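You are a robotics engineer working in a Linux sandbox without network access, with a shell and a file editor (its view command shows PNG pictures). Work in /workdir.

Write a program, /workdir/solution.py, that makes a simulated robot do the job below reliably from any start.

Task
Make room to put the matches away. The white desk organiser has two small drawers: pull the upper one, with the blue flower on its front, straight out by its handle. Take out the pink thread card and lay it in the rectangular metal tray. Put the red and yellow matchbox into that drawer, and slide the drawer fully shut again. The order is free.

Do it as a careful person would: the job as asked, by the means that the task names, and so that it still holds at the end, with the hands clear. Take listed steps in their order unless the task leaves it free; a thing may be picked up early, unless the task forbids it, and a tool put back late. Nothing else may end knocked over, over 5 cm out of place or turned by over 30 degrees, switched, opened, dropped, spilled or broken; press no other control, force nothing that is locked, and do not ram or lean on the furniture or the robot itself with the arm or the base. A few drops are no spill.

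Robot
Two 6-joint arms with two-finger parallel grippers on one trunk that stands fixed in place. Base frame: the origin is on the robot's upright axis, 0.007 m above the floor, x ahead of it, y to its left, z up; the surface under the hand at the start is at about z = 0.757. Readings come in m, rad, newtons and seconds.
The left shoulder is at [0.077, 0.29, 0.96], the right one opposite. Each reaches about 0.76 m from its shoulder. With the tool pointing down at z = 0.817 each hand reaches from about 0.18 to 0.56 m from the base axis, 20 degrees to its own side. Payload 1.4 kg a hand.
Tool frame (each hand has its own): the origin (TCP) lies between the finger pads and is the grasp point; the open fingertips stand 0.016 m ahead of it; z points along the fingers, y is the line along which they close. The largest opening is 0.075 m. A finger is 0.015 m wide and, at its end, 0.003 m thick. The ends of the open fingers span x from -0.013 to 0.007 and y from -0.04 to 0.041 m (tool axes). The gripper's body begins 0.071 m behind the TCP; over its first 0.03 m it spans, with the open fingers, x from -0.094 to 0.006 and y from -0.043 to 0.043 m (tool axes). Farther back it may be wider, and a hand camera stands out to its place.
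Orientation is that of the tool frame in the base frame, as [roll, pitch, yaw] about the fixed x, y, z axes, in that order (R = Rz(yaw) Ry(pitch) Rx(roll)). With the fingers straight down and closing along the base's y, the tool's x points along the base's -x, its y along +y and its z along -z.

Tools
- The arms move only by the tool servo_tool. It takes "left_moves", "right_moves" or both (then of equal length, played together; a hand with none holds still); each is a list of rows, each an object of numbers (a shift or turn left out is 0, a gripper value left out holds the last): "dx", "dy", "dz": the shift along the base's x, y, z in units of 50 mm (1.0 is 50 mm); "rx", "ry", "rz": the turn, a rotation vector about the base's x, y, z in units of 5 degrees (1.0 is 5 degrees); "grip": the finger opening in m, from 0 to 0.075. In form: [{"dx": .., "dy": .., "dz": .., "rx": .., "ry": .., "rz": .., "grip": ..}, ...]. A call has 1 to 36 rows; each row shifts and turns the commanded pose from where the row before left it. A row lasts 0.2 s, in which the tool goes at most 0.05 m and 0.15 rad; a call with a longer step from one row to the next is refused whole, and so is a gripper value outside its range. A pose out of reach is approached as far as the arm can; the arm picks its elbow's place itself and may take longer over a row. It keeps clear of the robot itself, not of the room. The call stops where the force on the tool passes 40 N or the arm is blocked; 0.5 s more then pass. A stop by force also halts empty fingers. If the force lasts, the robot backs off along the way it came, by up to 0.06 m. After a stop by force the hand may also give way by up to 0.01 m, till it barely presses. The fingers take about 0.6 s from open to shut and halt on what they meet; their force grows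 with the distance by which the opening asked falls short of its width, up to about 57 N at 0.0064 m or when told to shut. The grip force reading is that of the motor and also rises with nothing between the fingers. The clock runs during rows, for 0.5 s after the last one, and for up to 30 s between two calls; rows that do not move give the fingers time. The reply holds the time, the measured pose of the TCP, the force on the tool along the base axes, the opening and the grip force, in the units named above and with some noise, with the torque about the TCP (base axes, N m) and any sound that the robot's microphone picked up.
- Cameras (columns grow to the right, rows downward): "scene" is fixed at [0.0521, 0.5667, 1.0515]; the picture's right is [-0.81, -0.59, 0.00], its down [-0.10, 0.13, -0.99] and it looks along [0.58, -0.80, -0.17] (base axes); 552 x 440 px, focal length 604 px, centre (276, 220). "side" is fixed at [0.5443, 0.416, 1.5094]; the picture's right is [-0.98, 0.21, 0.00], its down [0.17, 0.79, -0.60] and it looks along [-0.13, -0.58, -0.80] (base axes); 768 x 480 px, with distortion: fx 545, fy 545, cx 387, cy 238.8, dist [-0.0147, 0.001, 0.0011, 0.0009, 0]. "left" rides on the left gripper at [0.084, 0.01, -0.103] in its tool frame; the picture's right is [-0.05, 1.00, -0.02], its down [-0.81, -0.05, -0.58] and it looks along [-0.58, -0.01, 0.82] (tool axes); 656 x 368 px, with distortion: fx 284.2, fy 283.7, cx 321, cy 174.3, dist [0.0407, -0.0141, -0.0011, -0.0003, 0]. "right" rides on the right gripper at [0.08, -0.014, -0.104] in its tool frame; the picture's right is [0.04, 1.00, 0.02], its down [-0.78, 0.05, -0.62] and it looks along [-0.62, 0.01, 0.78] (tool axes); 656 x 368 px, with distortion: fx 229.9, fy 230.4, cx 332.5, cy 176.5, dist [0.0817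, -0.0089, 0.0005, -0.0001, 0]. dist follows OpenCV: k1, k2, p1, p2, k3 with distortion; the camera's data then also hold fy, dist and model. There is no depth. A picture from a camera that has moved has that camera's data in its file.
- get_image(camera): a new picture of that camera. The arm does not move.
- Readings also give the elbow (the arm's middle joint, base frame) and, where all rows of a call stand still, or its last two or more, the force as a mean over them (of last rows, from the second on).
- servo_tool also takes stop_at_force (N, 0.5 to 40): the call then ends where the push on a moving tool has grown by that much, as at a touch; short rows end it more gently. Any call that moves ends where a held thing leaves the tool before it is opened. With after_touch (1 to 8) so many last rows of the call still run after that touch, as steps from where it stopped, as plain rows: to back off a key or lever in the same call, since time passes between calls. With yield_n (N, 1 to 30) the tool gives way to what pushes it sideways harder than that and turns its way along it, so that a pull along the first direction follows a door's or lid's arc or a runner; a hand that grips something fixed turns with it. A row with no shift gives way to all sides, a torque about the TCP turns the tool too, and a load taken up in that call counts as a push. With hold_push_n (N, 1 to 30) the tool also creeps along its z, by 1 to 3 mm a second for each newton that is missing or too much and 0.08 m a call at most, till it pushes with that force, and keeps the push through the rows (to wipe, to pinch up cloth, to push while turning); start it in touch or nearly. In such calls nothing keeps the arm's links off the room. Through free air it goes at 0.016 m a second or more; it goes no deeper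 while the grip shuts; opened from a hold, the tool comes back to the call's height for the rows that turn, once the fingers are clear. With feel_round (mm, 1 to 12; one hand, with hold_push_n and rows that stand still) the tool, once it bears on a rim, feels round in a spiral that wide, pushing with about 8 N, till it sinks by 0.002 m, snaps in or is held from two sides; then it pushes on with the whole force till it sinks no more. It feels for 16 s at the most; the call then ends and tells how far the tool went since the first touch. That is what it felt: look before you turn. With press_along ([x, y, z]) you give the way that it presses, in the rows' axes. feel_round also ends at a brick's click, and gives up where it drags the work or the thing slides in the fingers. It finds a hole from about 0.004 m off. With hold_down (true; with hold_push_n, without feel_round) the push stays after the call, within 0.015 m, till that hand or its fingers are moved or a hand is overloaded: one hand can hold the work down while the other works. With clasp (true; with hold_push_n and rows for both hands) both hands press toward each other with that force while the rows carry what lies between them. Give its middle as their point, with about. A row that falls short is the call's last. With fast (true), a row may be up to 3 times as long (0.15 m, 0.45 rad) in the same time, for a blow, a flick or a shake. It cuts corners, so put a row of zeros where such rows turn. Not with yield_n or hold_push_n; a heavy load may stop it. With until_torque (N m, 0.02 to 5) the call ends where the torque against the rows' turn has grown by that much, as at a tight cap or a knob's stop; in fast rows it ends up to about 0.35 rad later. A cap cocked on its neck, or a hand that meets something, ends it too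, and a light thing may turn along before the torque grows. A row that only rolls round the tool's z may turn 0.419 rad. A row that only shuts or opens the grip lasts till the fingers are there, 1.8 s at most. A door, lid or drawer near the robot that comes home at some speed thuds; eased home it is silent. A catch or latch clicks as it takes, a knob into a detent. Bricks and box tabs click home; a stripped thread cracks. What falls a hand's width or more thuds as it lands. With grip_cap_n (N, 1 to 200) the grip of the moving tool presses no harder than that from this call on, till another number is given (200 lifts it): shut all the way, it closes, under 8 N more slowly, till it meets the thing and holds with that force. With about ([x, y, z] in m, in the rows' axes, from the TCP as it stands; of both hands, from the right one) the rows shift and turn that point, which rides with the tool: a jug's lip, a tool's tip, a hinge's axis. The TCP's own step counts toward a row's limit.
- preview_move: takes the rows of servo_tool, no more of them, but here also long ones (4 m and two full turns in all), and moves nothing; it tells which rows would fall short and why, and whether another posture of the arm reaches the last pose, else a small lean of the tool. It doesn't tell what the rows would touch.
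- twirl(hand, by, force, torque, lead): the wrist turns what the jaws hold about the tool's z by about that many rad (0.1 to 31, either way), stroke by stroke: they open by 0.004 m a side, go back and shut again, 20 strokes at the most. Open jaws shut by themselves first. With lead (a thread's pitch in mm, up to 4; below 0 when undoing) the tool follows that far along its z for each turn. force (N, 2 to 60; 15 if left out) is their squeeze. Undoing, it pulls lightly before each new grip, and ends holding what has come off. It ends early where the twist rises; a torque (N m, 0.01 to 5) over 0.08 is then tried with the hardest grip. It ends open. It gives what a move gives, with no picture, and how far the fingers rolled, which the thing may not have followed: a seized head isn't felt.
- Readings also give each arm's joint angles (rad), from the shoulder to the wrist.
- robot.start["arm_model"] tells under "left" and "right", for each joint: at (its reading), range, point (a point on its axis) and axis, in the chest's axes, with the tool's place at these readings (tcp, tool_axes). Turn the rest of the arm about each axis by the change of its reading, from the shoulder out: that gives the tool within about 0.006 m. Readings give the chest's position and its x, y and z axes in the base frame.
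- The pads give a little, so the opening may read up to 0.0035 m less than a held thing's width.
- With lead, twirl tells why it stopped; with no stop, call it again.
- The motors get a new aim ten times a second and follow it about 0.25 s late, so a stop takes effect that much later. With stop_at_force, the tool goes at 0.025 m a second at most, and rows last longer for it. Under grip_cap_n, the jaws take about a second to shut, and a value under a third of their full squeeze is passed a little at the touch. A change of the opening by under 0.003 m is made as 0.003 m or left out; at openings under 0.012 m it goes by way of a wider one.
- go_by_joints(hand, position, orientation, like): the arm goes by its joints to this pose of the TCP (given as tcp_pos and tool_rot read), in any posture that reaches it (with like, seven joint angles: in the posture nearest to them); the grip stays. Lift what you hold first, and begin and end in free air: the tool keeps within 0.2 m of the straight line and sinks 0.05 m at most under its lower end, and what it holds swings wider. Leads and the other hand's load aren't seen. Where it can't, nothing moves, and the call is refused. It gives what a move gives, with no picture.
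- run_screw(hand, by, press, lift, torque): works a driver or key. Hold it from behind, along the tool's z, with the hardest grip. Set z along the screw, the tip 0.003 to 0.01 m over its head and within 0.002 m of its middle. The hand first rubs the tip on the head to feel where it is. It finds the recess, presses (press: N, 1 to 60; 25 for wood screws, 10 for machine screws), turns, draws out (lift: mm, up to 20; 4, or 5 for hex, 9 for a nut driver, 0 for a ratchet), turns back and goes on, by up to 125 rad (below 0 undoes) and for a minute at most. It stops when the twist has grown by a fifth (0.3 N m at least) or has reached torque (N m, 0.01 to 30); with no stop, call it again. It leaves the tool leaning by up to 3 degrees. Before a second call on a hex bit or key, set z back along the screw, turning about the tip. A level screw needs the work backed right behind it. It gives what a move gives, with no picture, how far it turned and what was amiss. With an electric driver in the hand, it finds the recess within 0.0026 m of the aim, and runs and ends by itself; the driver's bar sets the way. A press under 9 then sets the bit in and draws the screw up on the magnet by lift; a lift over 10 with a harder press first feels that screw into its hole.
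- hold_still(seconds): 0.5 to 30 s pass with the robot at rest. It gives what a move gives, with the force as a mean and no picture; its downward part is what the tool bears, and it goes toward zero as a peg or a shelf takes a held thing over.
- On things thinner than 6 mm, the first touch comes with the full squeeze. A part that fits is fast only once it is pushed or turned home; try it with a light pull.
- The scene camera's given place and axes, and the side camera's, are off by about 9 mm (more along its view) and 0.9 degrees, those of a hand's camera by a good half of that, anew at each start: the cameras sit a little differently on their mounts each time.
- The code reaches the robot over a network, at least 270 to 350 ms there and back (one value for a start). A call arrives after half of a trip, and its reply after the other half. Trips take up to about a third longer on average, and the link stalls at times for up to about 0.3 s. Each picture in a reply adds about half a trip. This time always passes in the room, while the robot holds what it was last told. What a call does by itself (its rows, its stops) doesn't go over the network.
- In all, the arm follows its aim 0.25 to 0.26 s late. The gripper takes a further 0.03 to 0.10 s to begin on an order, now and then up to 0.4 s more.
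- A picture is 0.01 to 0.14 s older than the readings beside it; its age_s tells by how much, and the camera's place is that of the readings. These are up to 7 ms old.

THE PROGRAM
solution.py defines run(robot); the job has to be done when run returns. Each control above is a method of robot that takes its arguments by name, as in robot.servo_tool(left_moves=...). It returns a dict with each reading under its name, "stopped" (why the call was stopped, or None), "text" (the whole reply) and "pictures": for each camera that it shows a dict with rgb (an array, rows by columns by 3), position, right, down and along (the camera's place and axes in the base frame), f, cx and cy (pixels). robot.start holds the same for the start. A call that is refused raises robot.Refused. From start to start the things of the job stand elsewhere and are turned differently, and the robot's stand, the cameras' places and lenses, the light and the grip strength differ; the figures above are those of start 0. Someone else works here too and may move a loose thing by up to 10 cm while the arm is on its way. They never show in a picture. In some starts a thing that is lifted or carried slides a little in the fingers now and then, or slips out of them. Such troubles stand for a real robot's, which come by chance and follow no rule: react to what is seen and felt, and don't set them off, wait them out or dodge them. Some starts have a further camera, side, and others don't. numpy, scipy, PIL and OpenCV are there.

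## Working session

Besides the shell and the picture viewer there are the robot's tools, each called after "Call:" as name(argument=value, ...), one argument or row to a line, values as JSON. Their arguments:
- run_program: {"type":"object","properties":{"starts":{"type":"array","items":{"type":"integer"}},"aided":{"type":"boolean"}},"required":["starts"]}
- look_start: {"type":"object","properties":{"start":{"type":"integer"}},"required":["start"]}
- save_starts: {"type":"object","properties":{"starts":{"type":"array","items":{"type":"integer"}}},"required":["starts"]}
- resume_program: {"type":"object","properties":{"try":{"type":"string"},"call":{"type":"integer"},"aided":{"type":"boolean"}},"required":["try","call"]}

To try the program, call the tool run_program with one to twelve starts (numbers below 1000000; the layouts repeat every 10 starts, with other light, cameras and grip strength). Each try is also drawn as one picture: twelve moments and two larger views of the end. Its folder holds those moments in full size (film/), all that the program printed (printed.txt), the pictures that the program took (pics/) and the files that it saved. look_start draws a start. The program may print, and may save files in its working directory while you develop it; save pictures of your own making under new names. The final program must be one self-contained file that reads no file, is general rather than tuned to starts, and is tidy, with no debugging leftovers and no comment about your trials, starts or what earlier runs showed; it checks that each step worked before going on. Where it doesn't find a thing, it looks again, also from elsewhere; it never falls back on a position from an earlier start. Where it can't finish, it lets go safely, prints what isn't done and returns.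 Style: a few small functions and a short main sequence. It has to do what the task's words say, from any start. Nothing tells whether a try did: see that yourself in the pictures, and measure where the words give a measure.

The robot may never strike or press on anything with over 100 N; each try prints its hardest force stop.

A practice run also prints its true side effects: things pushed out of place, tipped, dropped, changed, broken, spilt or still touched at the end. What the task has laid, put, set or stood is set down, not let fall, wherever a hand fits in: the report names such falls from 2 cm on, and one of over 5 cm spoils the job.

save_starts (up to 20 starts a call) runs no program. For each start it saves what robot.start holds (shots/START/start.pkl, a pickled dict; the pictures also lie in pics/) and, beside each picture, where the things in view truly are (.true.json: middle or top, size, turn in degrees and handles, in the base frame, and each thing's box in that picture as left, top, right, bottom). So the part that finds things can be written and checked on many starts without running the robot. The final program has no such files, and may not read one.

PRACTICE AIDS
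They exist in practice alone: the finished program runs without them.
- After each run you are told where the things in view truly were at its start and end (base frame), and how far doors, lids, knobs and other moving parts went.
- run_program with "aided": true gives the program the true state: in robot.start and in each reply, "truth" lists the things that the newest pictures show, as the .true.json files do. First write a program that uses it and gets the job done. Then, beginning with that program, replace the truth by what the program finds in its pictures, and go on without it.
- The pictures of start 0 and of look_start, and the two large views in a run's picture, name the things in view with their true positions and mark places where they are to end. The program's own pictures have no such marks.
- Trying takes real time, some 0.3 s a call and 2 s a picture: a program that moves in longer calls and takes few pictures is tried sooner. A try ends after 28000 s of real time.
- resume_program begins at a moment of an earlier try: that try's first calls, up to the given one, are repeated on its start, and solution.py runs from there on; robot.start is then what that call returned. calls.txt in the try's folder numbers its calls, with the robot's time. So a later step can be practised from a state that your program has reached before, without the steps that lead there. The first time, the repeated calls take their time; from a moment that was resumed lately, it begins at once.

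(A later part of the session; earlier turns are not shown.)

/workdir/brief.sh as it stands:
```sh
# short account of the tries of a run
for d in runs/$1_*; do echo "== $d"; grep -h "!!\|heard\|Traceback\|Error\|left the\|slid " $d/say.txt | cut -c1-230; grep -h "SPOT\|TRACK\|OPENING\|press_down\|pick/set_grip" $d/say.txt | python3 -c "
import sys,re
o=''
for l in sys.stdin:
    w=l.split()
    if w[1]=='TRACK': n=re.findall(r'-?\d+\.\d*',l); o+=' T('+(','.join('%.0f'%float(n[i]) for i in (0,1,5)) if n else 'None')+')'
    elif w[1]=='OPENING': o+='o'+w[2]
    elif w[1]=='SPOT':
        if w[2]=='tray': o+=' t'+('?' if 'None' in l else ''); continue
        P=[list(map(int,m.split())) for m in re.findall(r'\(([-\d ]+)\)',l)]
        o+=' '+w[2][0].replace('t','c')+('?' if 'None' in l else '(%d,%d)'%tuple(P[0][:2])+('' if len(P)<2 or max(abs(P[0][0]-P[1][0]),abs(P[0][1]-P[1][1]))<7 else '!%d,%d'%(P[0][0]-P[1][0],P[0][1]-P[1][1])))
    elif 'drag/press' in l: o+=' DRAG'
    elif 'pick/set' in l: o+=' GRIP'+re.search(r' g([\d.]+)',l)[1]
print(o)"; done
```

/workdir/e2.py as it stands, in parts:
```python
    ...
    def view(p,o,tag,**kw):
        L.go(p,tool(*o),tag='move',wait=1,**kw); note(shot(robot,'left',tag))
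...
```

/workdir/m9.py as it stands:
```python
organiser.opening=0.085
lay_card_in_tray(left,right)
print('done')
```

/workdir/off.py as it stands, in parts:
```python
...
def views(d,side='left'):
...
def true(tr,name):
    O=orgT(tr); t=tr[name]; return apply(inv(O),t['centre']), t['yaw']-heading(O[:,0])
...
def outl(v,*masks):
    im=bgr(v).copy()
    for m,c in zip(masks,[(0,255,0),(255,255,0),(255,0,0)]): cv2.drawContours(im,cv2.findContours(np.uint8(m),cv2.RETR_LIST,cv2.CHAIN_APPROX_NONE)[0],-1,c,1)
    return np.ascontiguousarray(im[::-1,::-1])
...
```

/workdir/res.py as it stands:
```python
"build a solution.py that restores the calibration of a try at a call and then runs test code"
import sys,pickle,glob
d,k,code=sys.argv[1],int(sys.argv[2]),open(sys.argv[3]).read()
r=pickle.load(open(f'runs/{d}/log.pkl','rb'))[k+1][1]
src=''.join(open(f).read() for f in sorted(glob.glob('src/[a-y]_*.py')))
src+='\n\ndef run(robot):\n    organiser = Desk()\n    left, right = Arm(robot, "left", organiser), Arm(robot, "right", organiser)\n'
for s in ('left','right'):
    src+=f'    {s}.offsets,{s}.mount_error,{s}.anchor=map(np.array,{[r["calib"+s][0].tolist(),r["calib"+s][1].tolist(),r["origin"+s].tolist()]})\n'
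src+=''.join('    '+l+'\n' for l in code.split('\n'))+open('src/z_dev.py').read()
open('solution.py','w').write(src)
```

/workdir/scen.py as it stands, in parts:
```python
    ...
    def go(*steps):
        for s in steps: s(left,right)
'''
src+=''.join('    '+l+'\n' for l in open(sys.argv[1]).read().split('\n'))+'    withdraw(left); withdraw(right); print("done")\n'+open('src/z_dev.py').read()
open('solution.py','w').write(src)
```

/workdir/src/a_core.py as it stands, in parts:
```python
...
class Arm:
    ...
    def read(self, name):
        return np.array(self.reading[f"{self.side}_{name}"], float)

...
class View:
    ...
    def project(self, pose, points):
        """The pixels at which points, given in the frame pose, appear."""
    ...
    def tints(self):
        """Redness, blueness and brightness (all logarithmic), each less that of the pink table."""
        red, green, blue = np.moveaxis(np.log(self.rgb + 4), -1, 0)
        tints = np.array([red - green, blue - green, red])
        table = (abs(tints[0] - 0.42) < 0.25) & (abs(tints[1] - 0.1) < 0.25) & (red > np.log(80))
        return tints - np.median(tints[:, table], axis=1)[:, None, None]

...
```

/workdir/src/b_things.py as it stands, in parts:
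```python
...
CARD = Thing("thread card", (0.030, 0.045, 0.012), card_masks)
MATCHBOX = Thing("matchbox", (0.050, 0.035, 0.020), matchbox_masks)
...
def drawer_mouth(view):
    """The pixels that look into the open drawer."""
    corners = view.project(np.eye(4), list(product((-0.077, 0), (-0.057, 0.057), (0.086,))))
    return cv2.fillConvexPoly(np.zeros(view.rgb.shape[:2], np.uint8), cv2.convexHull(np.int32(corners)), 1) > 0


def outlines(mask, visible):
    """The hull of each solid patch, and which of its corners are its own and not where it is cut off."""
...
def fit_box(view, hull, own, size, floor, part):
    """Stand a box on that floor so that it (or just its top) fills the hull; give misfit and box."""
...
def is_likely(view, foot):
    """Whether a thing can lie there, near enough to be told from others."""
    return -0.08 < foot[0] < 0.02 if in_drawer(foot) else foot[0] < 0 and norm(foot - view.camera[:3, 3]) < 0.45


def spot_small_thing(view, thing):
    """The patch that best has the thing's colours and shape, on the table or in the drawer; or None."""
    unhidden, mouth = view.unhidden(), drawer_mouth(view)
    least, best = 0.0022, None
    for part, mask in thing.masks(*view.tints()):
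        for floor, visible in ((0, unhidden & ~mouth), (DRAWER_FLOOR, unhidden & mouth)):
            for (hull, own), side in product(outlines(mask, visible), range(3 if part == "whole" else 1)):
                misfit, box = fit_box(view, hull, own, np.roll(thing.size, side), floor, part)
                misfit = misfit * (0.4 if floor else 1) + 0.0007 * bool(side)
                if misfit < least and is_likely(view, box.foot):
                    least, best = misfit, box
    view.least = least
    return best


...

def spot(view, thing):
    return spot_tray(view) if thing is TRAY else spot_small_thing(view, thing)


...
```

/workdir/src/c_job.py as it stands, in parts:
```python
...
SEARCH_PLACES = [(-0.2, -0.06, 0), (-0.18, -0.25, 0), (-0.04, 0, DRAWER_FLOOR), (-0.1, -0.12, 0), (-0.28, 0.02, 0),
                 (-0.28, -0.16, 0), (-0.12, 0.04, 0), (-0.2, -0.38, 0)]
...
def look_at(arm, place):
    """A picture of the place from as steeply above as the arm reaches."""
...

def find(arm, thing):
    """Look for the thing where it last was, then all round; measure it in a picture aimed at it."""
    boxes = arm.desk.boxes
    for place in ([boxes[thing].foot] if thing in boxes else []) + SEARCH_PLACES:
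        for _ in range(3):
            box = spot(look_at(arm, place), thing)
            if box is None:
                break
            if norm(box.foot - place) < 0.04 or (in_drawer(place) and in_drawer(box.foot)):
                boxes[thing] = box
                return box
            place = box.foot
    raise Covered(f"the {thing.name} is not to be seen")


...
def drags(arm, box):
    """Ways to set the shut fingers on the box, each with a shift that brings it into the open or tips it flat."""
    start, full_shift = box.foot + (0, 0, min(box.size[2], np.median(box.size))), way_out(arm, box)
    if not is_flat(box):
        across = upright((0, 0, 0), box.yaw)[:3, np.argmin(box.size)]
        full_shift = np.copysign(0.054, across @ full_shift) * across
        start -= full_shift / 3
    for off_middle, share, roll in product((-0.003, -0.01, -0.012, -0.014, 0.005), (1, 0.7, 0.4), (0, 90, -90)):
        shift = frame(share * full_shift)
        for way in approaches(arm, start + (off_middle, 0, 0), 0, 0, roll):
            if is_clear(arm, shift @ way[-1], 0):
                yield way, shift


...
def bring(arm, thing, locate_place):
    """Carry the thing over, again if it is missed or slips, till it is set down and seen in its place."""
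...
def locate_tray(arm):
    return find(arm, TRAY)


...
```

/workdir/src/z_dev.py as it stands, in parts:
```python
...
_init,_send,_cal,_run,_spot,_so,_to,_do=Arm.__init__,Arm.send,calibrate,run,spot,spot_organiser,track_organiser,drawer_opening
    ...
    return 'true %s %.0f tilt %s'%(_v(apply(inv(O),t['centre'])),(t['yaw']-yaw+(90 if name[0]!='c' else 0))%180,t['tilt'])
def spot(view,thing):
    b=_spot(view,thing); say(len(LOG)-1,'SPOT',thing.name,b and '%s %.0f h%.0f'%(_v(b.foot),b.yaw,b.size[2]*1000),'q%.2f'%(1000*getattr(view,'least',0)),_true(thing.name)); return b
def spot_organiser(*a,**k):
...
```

Call:
run_program(
  starts=[53,59,46,51,52,55],
  aided=true,
)

```text
start 53: the program ran to its end; ended at 262 s after 129 calls; force stops 0; side effects: pink thread card was let fall 4 cm into its place; picture: runs/030_start53/film.png
truly, at the start (base frame, m): upper organiser drawer middle [0.65, 0.144, 0.828], slid to 0.0 (shut 0.0, open 0.085); pink thread card middle [0.643, 0.136, 0.827], turned -74.0 degrees; candle tray top [0.486, -0.186, 0.774], turned 168.0 degrees; matchbox middle [0.295, -0.037, 0.78], turned -29.0 degrees; upper organiser drawer top [0.656, 0.144, 0.819], turned -86.0 degrees; foil mould middle [0.358, 0.276, 0.773], turned 45.0 degrees; foil mould middle [0.461, 0.247, 0.773], turned -106.0 degrees; foil mould middle [0.425, 0.325, 0.773], turned -94.0 degrees; foil mould middle [0.477, 0.313, 0.773], turned 113.0 degrees; tabbed wick middle [0.535, 0.291, 0.771], turned 155.0 degrees; foil mould middle [0.481, 0.36, 0.773], turned 20.0 degrees; tabbed wick middle [0.548, 0.289, 0.772], turned -7.0 degrees; tabbed wick middle [0.541, 0.299, 0.771], turned 42.0 degrees; foil mould middle [0.404, 0.414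, 0.773], turned -68.0 degrees; foil mould middle [0.449, 0.4, 0.773], turned 56.0 degrees; tabbed wick middle [0.535, 0.329, 0.779], turned -3.0 degrees
truly, at the end (base frame, m): upper organiser drawer middle [0.654, 0.141, 0.828], slid to 0.0 (shut 0.0, open 0.085); pink thread card middle [0.441, -0.131, 0.786], turned -102.0 degrees; candle tray top [0.486, -0.186, 0.774], turned 168.0 degrees; matchbox middle [0.295, -0.037, 0.78], turned -29.0 degrees; cooling tray middle [0.486, -0.186, 0.778], turned 168.0 degrees; sponge middle [0.345, -0.422, 0.786]; pink toadstool figurine middle [0.641, -0.216, 0.793], turned -9.0 degrees; plastic wax scraper middle [0.431, -0.502, 0.777], turned 81.0 degrees; pink lip balm pot middle [0.642, -0.066, 0.792], turned -90.0 degrees; black toadstool figurine middle [0.631, -0.308, 0.793], turned -50.0 degrees; small ink pad middle [0.641, -0.036, 0.783], turned -90.0 degrees; paper clip box middle [0.641, 0.004, 0.784], turned -90.0 degrees; red toadstool figurine middle [0.696, -0.142, 0.793], turned -89.0 degrees; crushed foil mould middle [0.47, -0.605, 0.776], turned -64.0 degrees; wax pellet tub middle [0.555, -0.479, 0.807], turned -89.0 degrees; clear card case middle [0.701, 0.007, 0.825], turned -82.0 degrees
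truly, parts that move: upper organiser drawer slides from 0 (shut) to 85 (open) mm: 0 at the start, 0 to 83.3 on the way, 0 at the end; lower organiser drawer slides from 0 (shut) to 85 (open) mm: 0 at the start, 0 to 0 on the way, 0 at the end
rd_in_tray
    bring(left, CARD, locate_tray)
    ~~~~~^^^^^^^^^^^^^^^^^^^^^^^^^
  File "solution.py", line 876, in bring
    box = find(arm, thing)
  File "solution.py", line 629, in find
    raise Covered(f"the {thing.name} is not to be seen")
<run_path>.Covered: the thread card is not to be seen

start 59: the program ran to its end; ended at 535 s after 279 calls; force stops 0; side effects: matchbox tipped; matchbox was dropped, not set down; picture: runs/030_start59/film.png
truly, at the start (base frame, m): upper organiser drawer middle [0.67, 0.213, 0.825], slid to 0.0 (shut 0.0, open 0.085); pink thread card middle [0.663, 0.205, 0.824], turned -77.0 degrees; candle tray top [0.484, 0.058, 0.771], turned -128.0 degrees; matchbox middle [0.32, 0.188, 0.777], turned 106.0 degrees; upper organiser drawer top [0.676, 0.213, 0.817], turned -89.0 degrees; foil mould middle [0.343, 0.364, 0.77], turned 102.0 degrees; foil mould middle [0.407, 0.36, 0.77], turned -84.0 degrees; foil mould middle [0.465, 0.319, 0.77], turned -114.0 degrees; cooling tray middle [0.484, 0.058, 0.775], turned -128.0 degrees; foil mould middle [0.471, 0.392, 0.77], turned 138.0 degrees; foil mould middle [0.399, 0.45, 0.77], turned -26.0 degrees; tabbed wick middle [0.544, 0.358, 0.768], turned 155.0 degrees; foil mould middle [0.492, 0.429, 0.77], turned 19.0 degrees; wax-filled foil mould middle [0.355, 0.51, 0.77], turned 93.0 degrees; tabbed wick middle [0.558, 0.357, 0.77], turned -8.0 degrees; foil mould middle [0.459, 0.469, 0.77], turned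 56.0 degrees
truly, at the end (base frame, m): upper organiser drawer middle [0.674, 0.211, 0.825], slid to 0.0 (shut 0.0, open 0.085); pink thread card middle [0.483, 0.053, 0.777], turned -121.0 degrees; candle tray top [0.484, 0.058, 0.771], turned -128.0 degrees; matchbox middle [0.391, 0.258, 0.784], turned 156.0 degrees; cooling tray middle [0.484, 0.058, 0.775], turned -128.0 degrees; sponge middle [0.348, -0.353, 0.783]; pink toadstool figurine middle [0.633, -0.15, 0.79], turned -11.0 degrees; plastic wax scraper middle [0.433, -0.433, 0.774], turned 80.0 degrees; red toadstool figurine middle [0.677, -0.093, 0.79], turned -111.0 degrees; pink lip balm pot middle [0.66, 0.004, 0.789], turned -90.0 degrees; black toadstool figurine middle [0.677, -0.211, 0.79], turned -10.0 degrees; small ink pad middle [0.659, 0.034, 0.78], turned -90.0 degrees; yellow toadstool figurine middle [0.673, -0.266, 0.79], turned 30.0 degrees; crushed foil mould middle [0.472, -0.537, 0.773], turned -65.0 degrees; paper clip box middle [0.659, 0.074, 0.781], turned -90.0 degrees; wax pellet tub middle [0.558, -0.411, 0.805], turned -90.0 degrees
truly, parts that move: upper organiser drawer slides from 0 (shut) to 85 (open) mm: 0 at the start, 0 to 83.8 on the way, 0 at the end; lower organiser drawer slides from 0 (shut) to 85 (open) mm: 0 at the start, 0 to 0 on the way, 0 at the end
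 ~~~~~~~~~~~~~^^^^^^^^^^^^^
  File "solution.py", line 907, in clear_the_way
    x, y, _ = find(left, MATCHBOX).foot
              ~~~~^^^^^^^^^^^^^^^^
  File "solution.py", line 629, in find
    raise Covered(f"the {thing.name} is not to be seen")
<run_path>.Covered: the matchbox is not to be seen

start 46: the program ran to its end; ended at 450 s after 249 calls; force stops 0; side effects: matchbox tipped; picture: runs/030_start46/film.png
truly, at the start (base frame, m): upper organiser drawer middle [0.623, 0.213, 0.818], slid to 0.0 (shut 0.0, open 0.085); pink thread card middle [0.616, 0.206, 0.818], turned -73.0 degrees; candle tray top [0.428, -0.037, 0.764], turned -21.0 degrees; matchbox middle [0.318, 0.17, 0.77], turned 79.0 degrees; cooling tray middle [0.428, -0.037, 0.768], turned -21.0 degrees; foil mould middle [0.277, 0.359, 0.763], turned 57.0 degrees; foil mould middle [0.396, 0.309, 0.763], turned -60.0 degrees; foil mould middle [0.349, 0.38, 0.763], turned -166.0 degrees; foil mould middle [0.415, 0.386, 0.763], turned 142.0 degrees; foil mould middle [0.347, 0.453, 0.763], turned -64.0 degrees; tabbed wick middle [0.491, 0.358, 0.761], turned 159.0 degrees; foil mould middle [0.433, 0.424, 0.763], turned 23.0 degrees; tabbed wick middle [0.504, 0.357, 0.763], turned -4.0 degrees; flower snow globe middle [0.614, 0.208, 0.91], turned -85.0 degrees; foil mould middle [0.399, 0.462, 0.763], turned 60.0 degrees; tabbed wick middle [0.497, 0.367, 0.761], turned 45.0 degrees
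truly, at the end (base frame, m): upper organiser drawer middle [0.623, 0.212, 0.818], slid to 0.0 (shut 0.0, open 0.085); pink thread card middle [0.423, -0.043, 0.77], turned -133.0 degrees; candle tray top [0.426, -0.04, 0.764], turned -22.0 degrees; matchbox middle [0.613, 0.21, 0.822], turned 95.0 degrees; foil mould middle [0.277, 0.359, 0.763], turned 57.0 degrees; sponge middle [0.342, -0.365, 0.776]; foil mould middle [0.349, 0.38, 0.763], turned -166.0 degrees; wax-filled foil mould middle [0.292, 0.497, 0.763], turned 97.0 degrees; foil mould middle [0.347, 0.453, 0.763], turned -64.0 degrees; foil mould middle [0.328, 0.517, 0.763], turned 133.0 degrees; steel spoon middle [0.205, 0.535, 0.765], turned -85.0 degrees; foil mould middle [0.396, 0.309, 0.763], turned -60.0 degrees; foil mould middle [0.415, 0.386, 0.763], turned 142.0 degrees; foil mould middle [0.399, 0.462, 0.763], turned 60.0 degrees; foil mould middle [0.384, 0.501, 0.763], turned -83.0 degrees; plastic wax scraper middle [0.432, -0.439, 0.767], turned 84.0 degrees
truly, parts that move: upper organiser drawer slides from 0 (shut) to 85 (open) mm: 0 at the start, 0 to 85 on the way, 0 at the end; lower organiser drawer slides from 0 (shut) to 85 (open) mm: 0 at the start, 0 to 0 on the way, 0 at the end
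done

start 51: the program ran to its end; ended at 441 s after 242 calls; force stops 0; side effects: matchbox tipped; picture: runs/030_start51/film.png
truly, at the start (base frame, m): upper organiser drawer middle [0.626, 0.163, 0.83], slid to 0.0 (shut 0.0, open 0.085); pink thread card middle [0.619, 0.156, 0.829], turned -78.0 degrees; candle tray top [0.463, -0.059, 0.776], turned 1.0 degrees; matchbox middle [0.453, 0.159, 0.782], turned -131.0 degrees; foil mould middle [0.269, 0.313, 0.775], turned 95.0 degrees; foil mould middle [0.387, 0.298, 0.775], turned -64.0 degrees; foil mould middle [0.362, 0.359, 0.775], turned -124.0 degrees; foil mould middle [0.438, 0.337, 0.775], turned 137.0 degrees; cooling tray middle [0.463, -0.059, 0.78], turned 1.0 degrees; foil mould middle [0.459, 0.374, 0.775], turned 18.0 degrees; foil mould middle [0.384, 0.43, 0.775], turned -70.0 degrees; tabbed wick middle [0.51, 0.302, 0.773], turned 153.0 degrees; foil mould middle [0.428, 0.415, 0.775], turned 54.0 degrees; wax-filled foil mould middle [0.325, 0.459, 0.775], turned 92.0 degrees; tabbed wick middle [0.524, 0.3, 0.775], turned -9.0 degrees; tabbed wick middle [0.518, 0.311, 0.773], turned 40.0 degrees
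truly, at the end (base frame, m): upper organiser drawer middle [0.629, 0.158, 0.83], slid to 0.0 (shut 0.0, open 0.085); pink thread card middle [0.459, -0.061, 0.782], turned -138.0 degrees; candle tray top [0.463, -0.059, 0.776], turned 1.0 degrees; matchbox middle [0.627, 0.157, 0.833], turned -91.0 degrees; sponge middle [0.296, -0.403, 0.788]; foil mould middle [0.269, 0.313, 0.775], turned 95.0 degrees; wax-filled foil mould middle [0.325, 0.459, 0.775], turned 92.0 degrees; foil mould middle [0.362, 0.359, 0.775], turned -124.0 degrees; steel spoon middle [0.243, 0.505, 0.777], turned -91.0 degrees; plastic wax scraper middle [0.379, -0.486, 0.779], turned 79.0 degrees; foil mould middle [0.384, 0.43, 0.775], turned -70.0 degrees; foil mould middle [0.363, 0.476, 0.775], turned 127.0 degrees; foil mould middle [0.387, 0.298, 0.775], turned -64.0 degrees; foil mould middle [0.428, 0.415, 0.775], turned 54.0 degrees; foil mould middle [0.417, 0.455, 0.775], turned -88.0 degrees; foil mould middle [0.379, 0.522, 0.775], turned 144.0 degrees
truly, parts that move: upper organiser drawer slides from 0 (shut) to 85 (open) mm: 0 at the start, 0 to 84.7 on the way, 0 at the end; lower organiser drawer slides from 0 (shut) to 85 (open) mm: 0 at the start, 0 to 0 on the way, 0 at the end
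done

start 52: the program ran to its end; ended at 475 s after 259 calls; force stops 0; side effects: matchbox tipped; matchbox was let fall 4 cm into its place; picture: runs/030_start52/film.png
truly, at the start (base frame, m): upper organiser drawer middle [0.626, 0.283, 0.829], slid to 0.0 (shut 0.0, open 0.085); pink thread card middle [0.62, 0.275, 0.828], turned -72.0 degrees; candle tray top [0.342, -0.023, 0.774], turned 135.0 degrees; matchbox middle [0.423, 0.167, 0.78], turned 161.0 degrees; upper organiser drawer top [0.632, 0.283, 0.82], turned -84.0 degrees; foil mould middle [0.276, 0.354, 0.774], turned 52.0 degrees; cooling tray middle [0.342, -0.023, 0.778], turned 135.0 degrees; foil mould middle [0.378, 0.366, 0.774], turned -70.0 degrees; foil mould middle [0.327, 0.443, 0.774], turned -162.0 degrees; foil mould middle [0.422, 0.431, 0.774], turned 146.0 degrees; foil mould middle [0.344, 0.529, 0.774], turned -63.0 degrees; foil mould middle [0.426, 0.482, 0.774], turned 25.0 degrees; tabbed wick middle [0.485, 0.417, 0.772], turned 160.0 degrees; wax-filled foil mould middle [0.282, 0.55, 0.773], turned 99.0 degrees; foil mould middle [0.39, 0.519, 0.774], turned 61.0 degrees; tabbed wick middle [0.498, 0.417, 0.773], turned -2.0 degrees
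truly, at the end (base frame, m): upper organiser drawer middle [0.626, 0.278, 0.829], slid to 0.0 (shut 0.0, open 0.085); pink thread card middle [0.347, -0.029, 0.78], turned -50.0 degrees; candle tray top [0.342, -0.023, 0.774], turned 135.0 degrees; matchbox middle [0.623, 0.278, 0.832], turned 14.0 degrees; foil mould middle [0.276, 0.354, 0.774], turned 52.0 degrees; foil mould middle [0.327, 0.443, 0.774], turned -162.0 degrees; foil mould middle [0.378, 0.366, 0.774], turned -70.0 degrees; wax-filled foil mould middle [0.282, 0.55, 0.773], turned 99.0 degrees; sponge middle [0.357, -0.309, 0.787]; foil mould middle [0.344, 0.529, 0.774], turned -63.0 degrees; foil mould middle [0.422, 0.431, 0.774], turned 146.0 degrees; foil mould middle [0.39, 0.519, 0.774], turned 61.0 degrees; foil mould middle [0.317, 0.572, 0.774], turned 134.0 degrees; foil mould middle [0.426, 0.482, 0.774], turned 25.0 degrees; foil mould middle [0.374, 0.558, 0.774], turned -81.0 degrees; plastic wax scraper middle [0.45, -0.381, 0.777], turned 86.0 degrees
truly, parts that move: upper organiser drawer slides from 0 (shut) to 85 (open) mm: 0 at the start, 0 to 84.2 on the way, 0 at the end; lower organiser drawer slides from 0 (shut) to 85 (open) mm: 0 at the start, 0 to 0 on the way, 0 at the end
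done

start 55: the program ran to its end; ended at 437 s after 240 calls; force stops 0; side effects: none; picture: runs/030_start55/film.png
truly, at the start (base frame, m): upper organiser drawer middle [0.644, 0.191, 0.82], slid to 0.0 (shut 0.0, open 0.085); pink thread card middle [0.637, 0.185, 0.819], turned -82.0 degrees; candle tray top [0.302, -0.053, 0.765], turned -173.0 degrees; matchbox middle [0.313, 0.181, 0.771], turned -176.0 degrees; cooling tray middle [0.302, -0.053, 0.769], turned -173.0 degrees; foil mould middle [0.297, 0.321, 0.764], turned 5.0 degrees; foil mould middle [0.379, 0.336, 0.764], turned -53.0 degrees; foil mould middle [0.406, 0.383, 0.764], turned -69.0 degrees; foil mould middle [0.467, 0.371, 0.764], turned 111.0 degrees; foil mould middle [0.4, 0.465, 0.764], turned -80.0 degrees; tabbed wick middle [0.53, 0.342, 0.763], turned 152.0 degrees; foil mould middle [0.481, 0.415, 0.764], turned 17.0 degrees; tabbed wick middle [0.544, 0.34, 0.764], turned -10.0 degrees; foil mould middle [0.451, 0.457, 0.764], turned 53.0 degrees; tabbed wick middle [0.538, 0.351, 0.763], turned 39.0 degrees; tabbed wick middle [0.532, 0.381, 0.771], turned -6.0 degrees
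truly, at the end (base frame, m): upper organiser drawer middle [0.647, 0.189, 0.82], slid to 0.0 (shut 0.0, open 0.085); pink thread card middle [0.3, -0.049, 0.771], turned -147.0 degrees; candle tray top [0.303, -0.058, 0.765], turned -171.0 degrees; matchbox middle [0.636, 0.19, 0.823], turned 175.0 degrees; sponge middle [0.302, -0.359, 0.778]; foil mould middle [0.297, 0.321, 0.764], turned 5.0 degrees; plastic wax scraper middle [0.384, -0.443, 0.768], turned 78.0 degrees; foil mould middle [0.379, 0.336, 0.764], turned -53.0 degrees; foil mould middle [0.406, 0.383, 0.764], turned -69.0 degrees; foil mould middle [0.4, 0.465, 0.764], turned -80.0 degrees; foil mould middle [0.386, 0.519, 0.764], turned 126.0 degrees; crushed foil mould middle [0.418, -0.549, 0.768], turned -67.0 degrees; foil mould middle [0.467, 0.371, 0.764], turned 111.0 degrees; foil mould middle [0.481, 0.415, 0.764], turned 17.0 degrees; foil mould middle [0.403, 0.565, 0.764], turned 143.0 degrees; foil mould middle [0.434, 0.538, 0.764], turned -137.0 degrees
truly, parts that move: upper organiser drawer slides from 0 (shut) to 85 (open) mm: 0 at the start, 0 to 83 on the way, 0 at the end; lower organiser drawer slides from 0 (shut) to 85 (open) mm: 0 at the start, 0 to 0 on the way, 0 at the end
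done
```

```bash
cd /workdir && sh brief.sh 030 | grep -v "heard\|Traceback" | sed -E 's/ T\([^)]*\)(oNone|o[-0-9.]+)?//g' | cut -c1-900; grep "SPOT thread" runs/030_start53/say.txt | tail -3;  grep "SPOT match" runs/030_start59/say.txt | grep -v None | tail -4; grep "SPOT match" runs/030_start59/say.txt | tail -1
```

```text
== runs/030_start46
 t t t m? m? m? m? m(-261,-16) m(-257,-20)!1,-7 t c(-45,-7) c(-44,-7) GRIP44.5oDROP(-172,-142,85) t c? c(-167,-133)!-1,-7 c(-166,-132) DRAG t c(-162,-101) c(-161,-100) GRIP44.7oDROP(-170,-113,58) t c(-171,-112) c(-169,-112) GRIP44.4 t t c(-167,-246)!5,-9 m(-258,-21) m(-257,-20) GRIP34.9oDROP(-132,-0,125) m? m(-133,-4) m(-133,-2) m(-132,-1) GRIP34.7oDROP(-73,1,123) m(-19,-3) m(-22,-1) DRAG m(-42,1) m(-40,1) GRIP34.7 m(-45,0) t c(-167,-246)!3,-8
== runs/030_start51
 t t t m(-122,-5) m(-123,-4) m(-123,-5) m(-59,-68) m(-63,-70) m(-61,-67) m(-60,-65) GRIP34.7 m(-204,-79) t c(-44,-7) c(-43,-7) GRIP44.5oDROP(-170,-10,111) t c? c(-161,-7) c(-161,-6) c(-161,-6) GRIP44.5oDROP(-170,-150,65) t c(-189,-132) c(-188,-132) c? t c(-187,-130) c? GRIP46.4 t t c(-114,-225) m(-205,-78) m(-204,-77) GRIP34.7oDROP(-89,-1,127) m(-187,-4) m(-186,-3) m(-187,-4) GRIP34.7oDROP(-199,0,55) m(-195,2) m(-197,1) GRIP34.7 m(-37,0) t c(-109,-227)!7,-5
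== runs/030_start52
 t t t m(-163,-100) m(-163,-100) t c(-45,-7) c(-46,-8) GRIP44.4oDROP(-128,-7,112) t c? c(-121,-7) c(-120,-4) DRAG t c(-225,-35) c(-225,-38) c(-228,-37) GRIP44.5oDROP(-236,-51,57) t c(-236,-52) c(-235,-50) GRIP29.3 t t c(-253,-295)!3,-11 m(-161,-101) m(-161,-98) GRIP49.6oDROP(-171,-39,92) m(-183,-42) m(-184,-41) m(-182,-42) GRIP49.6oDROP(-70,-0,125) m? m? m? m(-55,2) DRAG m(-27,15) DRAG m(-41,3) m(-43,3) GRIP53.2 m(-40,0) t c(-245,-301)!2,-11
== runs/030_start53
 t? t t t m(-319,-155) m(-320,-151) t c(-43,-7) c(-42,-8) GRIP44.5oDROP(-171,-247,83) t c? c? c? c? c? c? c? c? c? t c? c? c? c? c? c? c? c? c?
== runs/030_start55
 t t t m? m? m? m? m(-284,-33) m(-284,-35) t c(-3,-17) DRAG t c(-46,0) c(-44,0) GRIP45.6oDROP(-116,1,109) t c? c(-121,-6) c(-121,-3) c(-120,-2) GRIP47.2oDROP(-254,-238,65) t c? c(-259,-249)!-1,-12 c(-257,-246)!1,-9 c(-252,-249)!6,-12 GRIP44.4 t t c(-275,-273)!1,-10 m(-284,-36) m(-283,-37) GRIP49.6oDROP(-175,-1,123) m? m(-160,-2) m(-159,-2) m(-157,-3) GRIP49.6oDROP(-145,-0,124) m(-148,-2) m(-145,-2) GRIP49.6 m(-46,-1) t c(-273,-277)!1,-9
== runs/030_start59
 t t t m? m? m? m? m(-305,-20) m(-305,-21) t c(-43,-7) c(-43,-8) GRIP44.6oDROP(-129,-5,111) t c? c(-75,-17) c(-75,-15) DRAG t c? c(-199,3) c(-200,4) c(-199,6) GRIP44.3oDROP(-184,-94,68) t c(-229,-80) c(-229,-81) c(-228,-81) GRIP44.3 t t c(-135,-160) m(-305,-22) m(-301,-21) GRIP49.7oDROP(-90,3,128) m? m(-161,15) m(-153,13) m(-159,16) DRAG m? m(-217,38) m(-218,38) DRAG m(-168,22) m(-169,21) m(-175,25) DRAG m? m? m? m? m? m? m? m? m? t m? m? m? m? m? m? m? m? m?
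125 SPOT thread card None q2.20 true (-166 -270 16) 167 tilt 18
127 SPOT thread card None q2.20 true (-166 -270 16) 167 tilt 18
129 SPOT thread card None q2.20 true (-166 -270 16) 167 tilt 18
193 SPOT matchbox (-218 38 0) 156 h35 q1.15 true (-214 40 17) 167 tilt 90
207 SPOT matchbox (-168 22 0) 66 h20 q0.84 true (-173 25 17) 123 tilt 90
209 SPOT matchbox (-169 21 0) 66 h20 q1.00 true (-173 25 17) 123 tilt 90
212 SPOT matchbox (-175 25 0) 156 h35 q1.06 true (-173 25 17) 123 tilt 90
279 SPOT matchbox None q2.20 true (-232 47 17) 66 tilt 90
```

```bash
cd /workdir && cat mont.py | head -20; cat > t29.py <<'E'
from off import *
def cands(view,thing,floors=(0,.008,.016)):
    unhidden, mouth = view.unhidden(), drawer_mouth(view); R=[]
    for mi,(part, mask) in enumerate(thing.masks(*view.tints())):
        for floor in floors:
            for (hull, own), side in product(outlines(mask, unhidden&~mouth), range(3 if part == "whole" else 1)):
                m,b=fit_box(view,hull,own,np.roll(thing.size,side),floor,part)
                if b and is_likely(view,b.foot): R.append((m+.0007*bool(side),mi,floor,side,b))
    return sorted(R,key=lambda r:r[0])
if __name__=='__main__':
  ims=[]
  for d,th,name,ks in (('runs/030_start53',CARD,'pink thread card',range(70,92)),('runs/030_start59',MATCHBOX,'matchbox',range(222,240))):
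    arm,V=views(d)
    for v in V:
        if v.k in ks and 'look_at' in v.tag:
            p=true(v.tr,name)[0]; u=v.project(np.eye(4),p)
            if not(20<u[0]<636 and 20<u[1]<348): continue
            R=[r for r in cands(v,th) if norm(r[4].foot[:2]-p[:2])<.04]
            print(d[-2:],v.k,u.round(),[('%.1f'%(r[0]*1000),*r[1:4]) for r in R[:2]+[r for r in R if r[2]==0][:1]])
            im=outl(v,*[m for _,m in th.masks(*v.tints())][-2:]); x,y=(np.array([655,367])-u).astype(int); im=cv2.copyMakeBorder(im,70,70,70,70,0)
            ims.append(cv2.resize(im[y:y+140,x:x+140],None,fx=1.6,fy=1.6))
  while len(ims)%6: ims.append(ims[0]*0)
  cv2.imwrite('v/a.png',np.vstack([np.hstack(ims[i:i+6]) for i in range(0,len(ims),6)]))
E
python3 t29.py
```

```text
import cv2,sys,numpy as np
def mont(files,out,cols=2,scale=1.0,labels=None):
    ims=[cv2.imread(f) if isinstance(f,str) else f for f in files]
    ims=[cv2.resize(i,None,fx=scale,fy=scale,interpolation=cv2.INTER_CUBIC if scale>1 else cv2.INTER_AREA) for i in ims]
    h=max(i.shape[0] for i in ims);w=max(i.shape[1] for i in ims)
    rows=(len(ims)+cols-1)//cols
    M=np.zeros((rows*h,cols*w,3),np.uint8)
    for k,i in enumerate(ims):
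        i=i.copy()
        lab=labels[k] if labels else (files[k][-34:] if isinstance(files[k],str) else str(k))
        cv2.putText(i,lab,(3,14),0,0.45,(0,255,255),1)
        M[k//cols*h:k//cols*h+i.shape[0],k%cols*w:k%cols*w+i.shape[1]]=i
    cv2.imwrite(out,M)
if __name__=='__main__':
    mont(sys.argv[4:],sys.argv[1],int(sys.argv[2]),float(sys.argv[3]))
53 77 [245. 186.] []
53 79 [326. 105.] [('2.7', 1, 0, 0), ('3.0', 0, 0, 0), ('2.7', 1, 0, 0)]
53 83 [194. 133.] [('4.2', 1, 0, 0), ('4.5', 1, 0.008, 0), ('4.2', 1, 0, 0)]
53 85 [257. 222.] []
53 87 [358. 175.] [('4.7', 1, 0, 0), ('5.0', 1, 0.008, 0), ('4.7', 1, 0, 0)]
53 89 [ 96. 168.] [('5.2', 2, 0, 0), ('5.5', 2, 0.008, 0), ('5.2', 2, 0, 0)]
59 226 [339.  25.] [('9.6', 0, 0, 0), ('9.8', 0, 0.008, 0), ('9.6', 0, 0, 0)]
59 236 [362. 146.] [('3.4', 1, 0, 0), ('3.6', 1, 0.008, 0), ('3.4', 1, 0, 0)]
```

View /workdir/v/a.png

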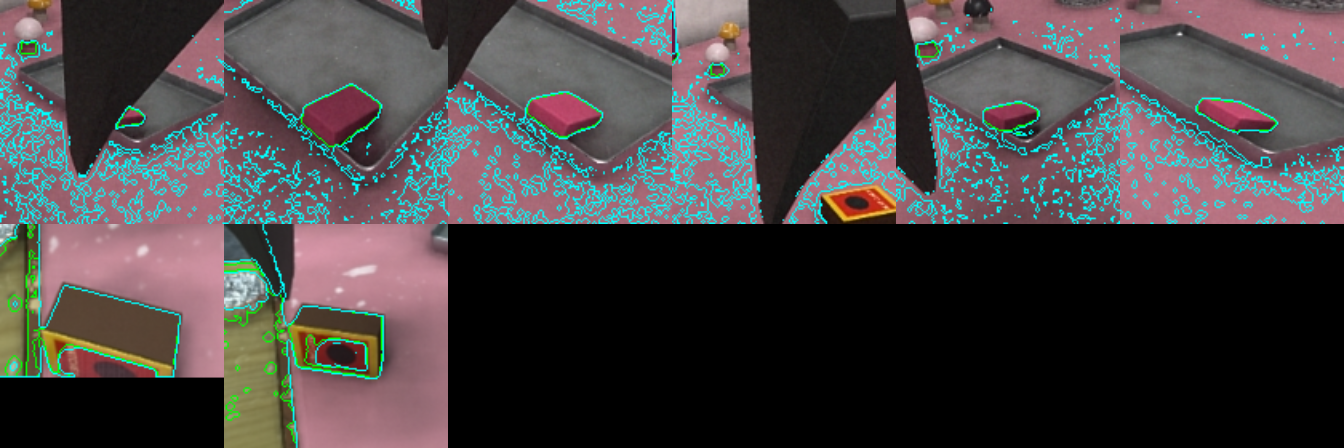

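```bash
cd /workdir && python3 - <<'E'
def rep(a,b):
    global s
    assert s.count(a)==1,a
    s=s.replace(a,b)
p='src/c_job.py'; s=open(p).read()
old=s[s.index('def find(arm, thing):'):s.index('            if box is None:\n                break')]
rep(old,'''def find(arm, thing):
    """Look where the thing last was, all round, then at rough likenesses; measure it in a picture aimed at it."""
    boxes = arm.desk.boxes
    for first_leeway, place in product((1, 2), ([boxes[thing].foot] if thing in boxes else []) + SEARCH_PLACES):
        for leeway in (first_leeway, min(first_leeway, 1.4), 1):
            box = spot(look_at(arm, place), thing, leeway)
''')
rep('''        start -= full_shift / 3
''','''        is_slender = box.size[2] > 2 * min(box.size)
        start += -full_shift / 3 if is_slender else full_shift / 12
''')
open(p,'w').write(s)
p='src/b_things.py'; s=open(p).read()
rep('def spot_small_thing(view, thing):','def spot_small_thing(view, thing, leeway):')
rep('least, best = 0.0022, None','least, best = 0.0022 * leeway, None')
rep('def spot(view, thing):','def spot(view, thing, leeway=1):')
rep('else spot_small_thing(view, thing)','else spot_small_thing(view, thing, leeway)')
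open(p,'w').write(s)
p='src/z_dev.py'; s=open(p).read()
rep('def spot(view,thing):\n    b=_spot(view,thing)','def spot(view,thing,*a):\n    b=_spot(view,thing,*a)')
open(p,'w').write(s)
E
grep -B1 DROP runs/030_start53/say.txt | cut -c1-100; grep -B1 DROP runs/030_start59/say.txt | cut -c1-100 | tail -2
cat > m10.py <<'E'
organiser.opening=0.085
locate_tray(left)
bring(left,MATCHBOX,locate_drawer)
print('done')
E
```

```text
70 L tv/set_grip t138 tip (-167 -250 68) lag (1 -1 -5) F (-3 4 0) g0.0 1.6  
0 OPENING DROP(-171,-247,83)
163 L tv/set_grip t309 tip (-85 3 113) lag (2 -3 -3) F (0 -0 0) g0.0 15.9  
0 OPENING DROP(-90,3,128)
```

```bash
cd /workdir && python3 res.py 030_start53 70 m9.py
```

```text
(no output)
```

Call:
resume_program(
  try="030_start53",
  call=70,
  aided=true,
)

```text
start 53: the program ran to its end; ended at 269 s after 77 calls; force stops 0; side effects: none; picture: runs/031_start53/film.png
truly, at the start (base frame, m): upper organiser drawer middle [0.65, 0.144, 0.828], slid to 0.0 (shut 0.0, open 0.085); pink thread card middle [0.643, 0.136, 0.827], turned -74.0 degrees; candle tray top [0.486, -0.186, 0.774], turned 168.0 degrees; matchbox middle [0.295, -0.037, 0.78], turned -29.0 degrees; upper organiser drawer top [0.656, 0.144, 0.819], turned -86.0 degrees; foil mould middle [0.358, 0.276, 0.773], turned 45.0 degrees; foil mould middle [0.461, 0.247, 0.773], turned -106.0 degrees; foil mould middle [0.425, 0.325, 0.773], turned -94.0 degrees; foil mould middle [0.477, 0.313, 0.773], turned 113.0 degrees; tabbed wick middle [0.535, 0.291, 0.771], turned 155.0 degrees; foil mould middle [0.481, 0.36, 0.773], turned 20.0 degrees; tabbed wick middle [0.548, 0.289, 0.772], turned -7.0 degrees; tabbed wick middle [0.541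, 0.299, 0.771], turned 42.0 degrees; foil mould middle [0.404, 0.414, 0.773], turned -68.0 degrees; foil mould middle [0.449, 0.4, 0.773], turned 56.0 degrees; tabbed wick middle [0.535, 0.329, 0.779], turned -3.0 degrees
truly, at the end (base frame, m): upper organiser drawer middle [0.565, 0.138, 0.828], slid to 0.0833 (shut 0.0, open 0.085); pink thread card middle [0.491, -0.197, 0.78], turned -52.0 degrees; candle tray top [0.487, -0.188, 0.774], turned 168.0 degrees; matchbox middle [0.295, -0.037, 0.78], turned -29.0 degrees; upper organiser drawer top [0.571, 0.138, 0.819], turned -87.0 degrees; cooling tray middle [0.487, -0.188, 0.778], turned 168.0 degrees; sponge middle [0.345, -0.422, 0.786]; pink lip balm pot middle [0.646, -0.064, 0.792], turned -87.0 degrees; pink toadstool figurine middle [0.641, -0.216, 0.793], turned -9.0 degrees; small ink pad middle [0.644, -0.035, 0.783], turned -87.0 degrees; paper clip box middle [0.641, 0.005, 0.784], turned -87.0 degrees; red toadstool figurine middle [0.696, -0.142, 0.793], turned -89.0 degrees; black toadstool figurine middle [0.631, -0.308, 0.793], turned -50.0 degrees; plastic wax scraper middle [0.431, -0.502, 0.777], turned 81.0 degrees; clear card case middle [0.701, 0.011, 0.825], turned -79.0 degrees; desk organiser middle [0.664, 0.06, 0.829], turned -87.0 degrees
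truly, parts that move: upper organiser drawer slides from 0 (shut) to 85 (open) mm: 0 at the start, 0 to 83.3 on the way, 83.3 at the end; lower organiser drawer slides from 0 (shut) to 85 (open) mm: 0 at the start, 0 to 0 on the way, 0 at the end
done
```

```bash
cd /workdir && python3 res.py 030_start59 163 m10.py
```

```text
(no output)
```

Call:
resume_program(
  try="030_start59",
  call=163,
  aided=true,
)

```text
start 59: the program ran to its end; ended at 392 s after 49 calls; force stops 0; side effects: matchbox tipped; picture: runs/032_start59/film.png
truly, at the start (base frame, m): upper organiser drawer middle [0.67, 0.213, 0.825], slid to 0.0 (shut 0.0, open 0.085); pink thread card middle [0.663, 0.205, 0.824], turned -77.0 degrees; candle tray top [0.484, 0.058, 0.771], turned -128.0 degrees; matchbox middle [0.32, 0.188, 0.777], turned 106.0 degrees; upper organiser drawer top [0.676, 0.213, 0.817], turned -89.0 degrees; foil mould middle [0.343, 0.364, 0.77], turned 102.0 degrees; foil mould middle [0.407, 0.36, 0.77], turned -84.0 degrees; foil mould middle [0.465, 0.319, 0.77], turned -114.0 degrees; cooling tray middle [0.484, 0.058, 0.775], turned -128.0 degrees; foil mould middle [0.471, 0.392, 0.77], turned 138.0 degrees; foil mould middle [0.399, 0.45, 0.77], turned -26.0 degrees; tabbed wick middle [0.544, 0.358, 0.768], turned 155.0 degrees; foil mould middle [0.492, 0.429, 0.77], turned 19.0 degrees; wax-filled foil mould middle [0.355, 0.51, 0.77], turned 93.0 degrees; tabbed wick middle [0.558, 0.357, 0.77], turned -8.0 degrees; foil mould middle [0.459, 0.469, 0.77], turned 56.0 degrees
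truly, at the end (base frame, m): upper organiser drawer middle [0.586, 0.211, 0.825], slid to 0.0838 (shut 0.0, open 0.085); pink thread card middle [0.483, 0.053, 0.777], turned -121.0 degrees; candle tray top [0.484, 0.058, 0.771], turned -128.0 degrees; matchbox middle [0.58, 0.211, 0.828], turned 0.0 degrees; upper organiser drawer top [0.592, 0.211, 0.817], turned -89.0 degrees; flower snow globe middle [0.661, 0.208, 0.917], turned -89.0 degrees; putty tube middle [0.681, 0.325, 0.922], turned 0.0 degrees; epoxy sachet middle [0.667, 0.347, 0.917], turned -1.0 degrees; super glue tube middle [0.654, 0.367, 0.921], turned -2.0 degrees; lower organiser drawer middle [0.67, 0.212, 0.782], slid to 0.0 (shut 0.0, open 0.085); desk organiser middle [0.682, 0.128, 0.826], turned -89.0 degrees; foil mould middle [0.465, 0.319, 0.77], turned -114.0 degrees; tabbed wick middle [0.558, 0.357, 0.77], turned -8.0 degrees; tabbed wick middle [0.544, 0.358, 0.768], turned 155.0 degrees; white spray bottle middle [0.704, 0.379, 0.966], turned -108.0 degrees; cooling tray middle [0.484, 0.058, 0.775], turned -128.0 degrees
truly, parts that move: upper organiser drawer slides from 0 (shut) to 85 (open) mm: 0 at the start, 0 to 83.8 on the way, 83.8 at the end; lower organiser drawer slides from 0 (shut) to 85 (open) mm: 0 at the start, 0 to 0 on the way, 0 at the end
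done
```

```bash
cd /workdir && for n in 031 032; do sh brief.sh $n | sed -E 's/ T\([^)]*\)(oNone|o[-0-9.]+)?//g' | cut -c1-900; done
```

```text
== runs/031_start53
 t t c? c? c? c? c? c? c? c? c? c? c? c(-170,-269)!3,-8 c? t c? c? c? c? c? c? c? c? c? c(-167,-269)!6,-8 c? GRIP29.8 t t c(-123,-338)!4,-8
== runs/032_start59
 t t m(-161,13) m(-153,13) m(-159,16) DRAG m(-182,22)!-24,5 m(-182,22)!-24,5 GRIP49.7 m(-42,0)
```

```bash
cd /workdir && cat > s6.py <<'E'
for th in (CARD,MATCHBOX):
    if th is MATCHBOX: go(clear_the_way,open_drawer,lay_card_in_tray,put_matchbox_in_drawer,shut_drawer)
    try: find(left,th); print('FALSE FIND',th.name)
    except Covered: pass
E
python3 scen.py s6.py
```

```text
(no output)
```

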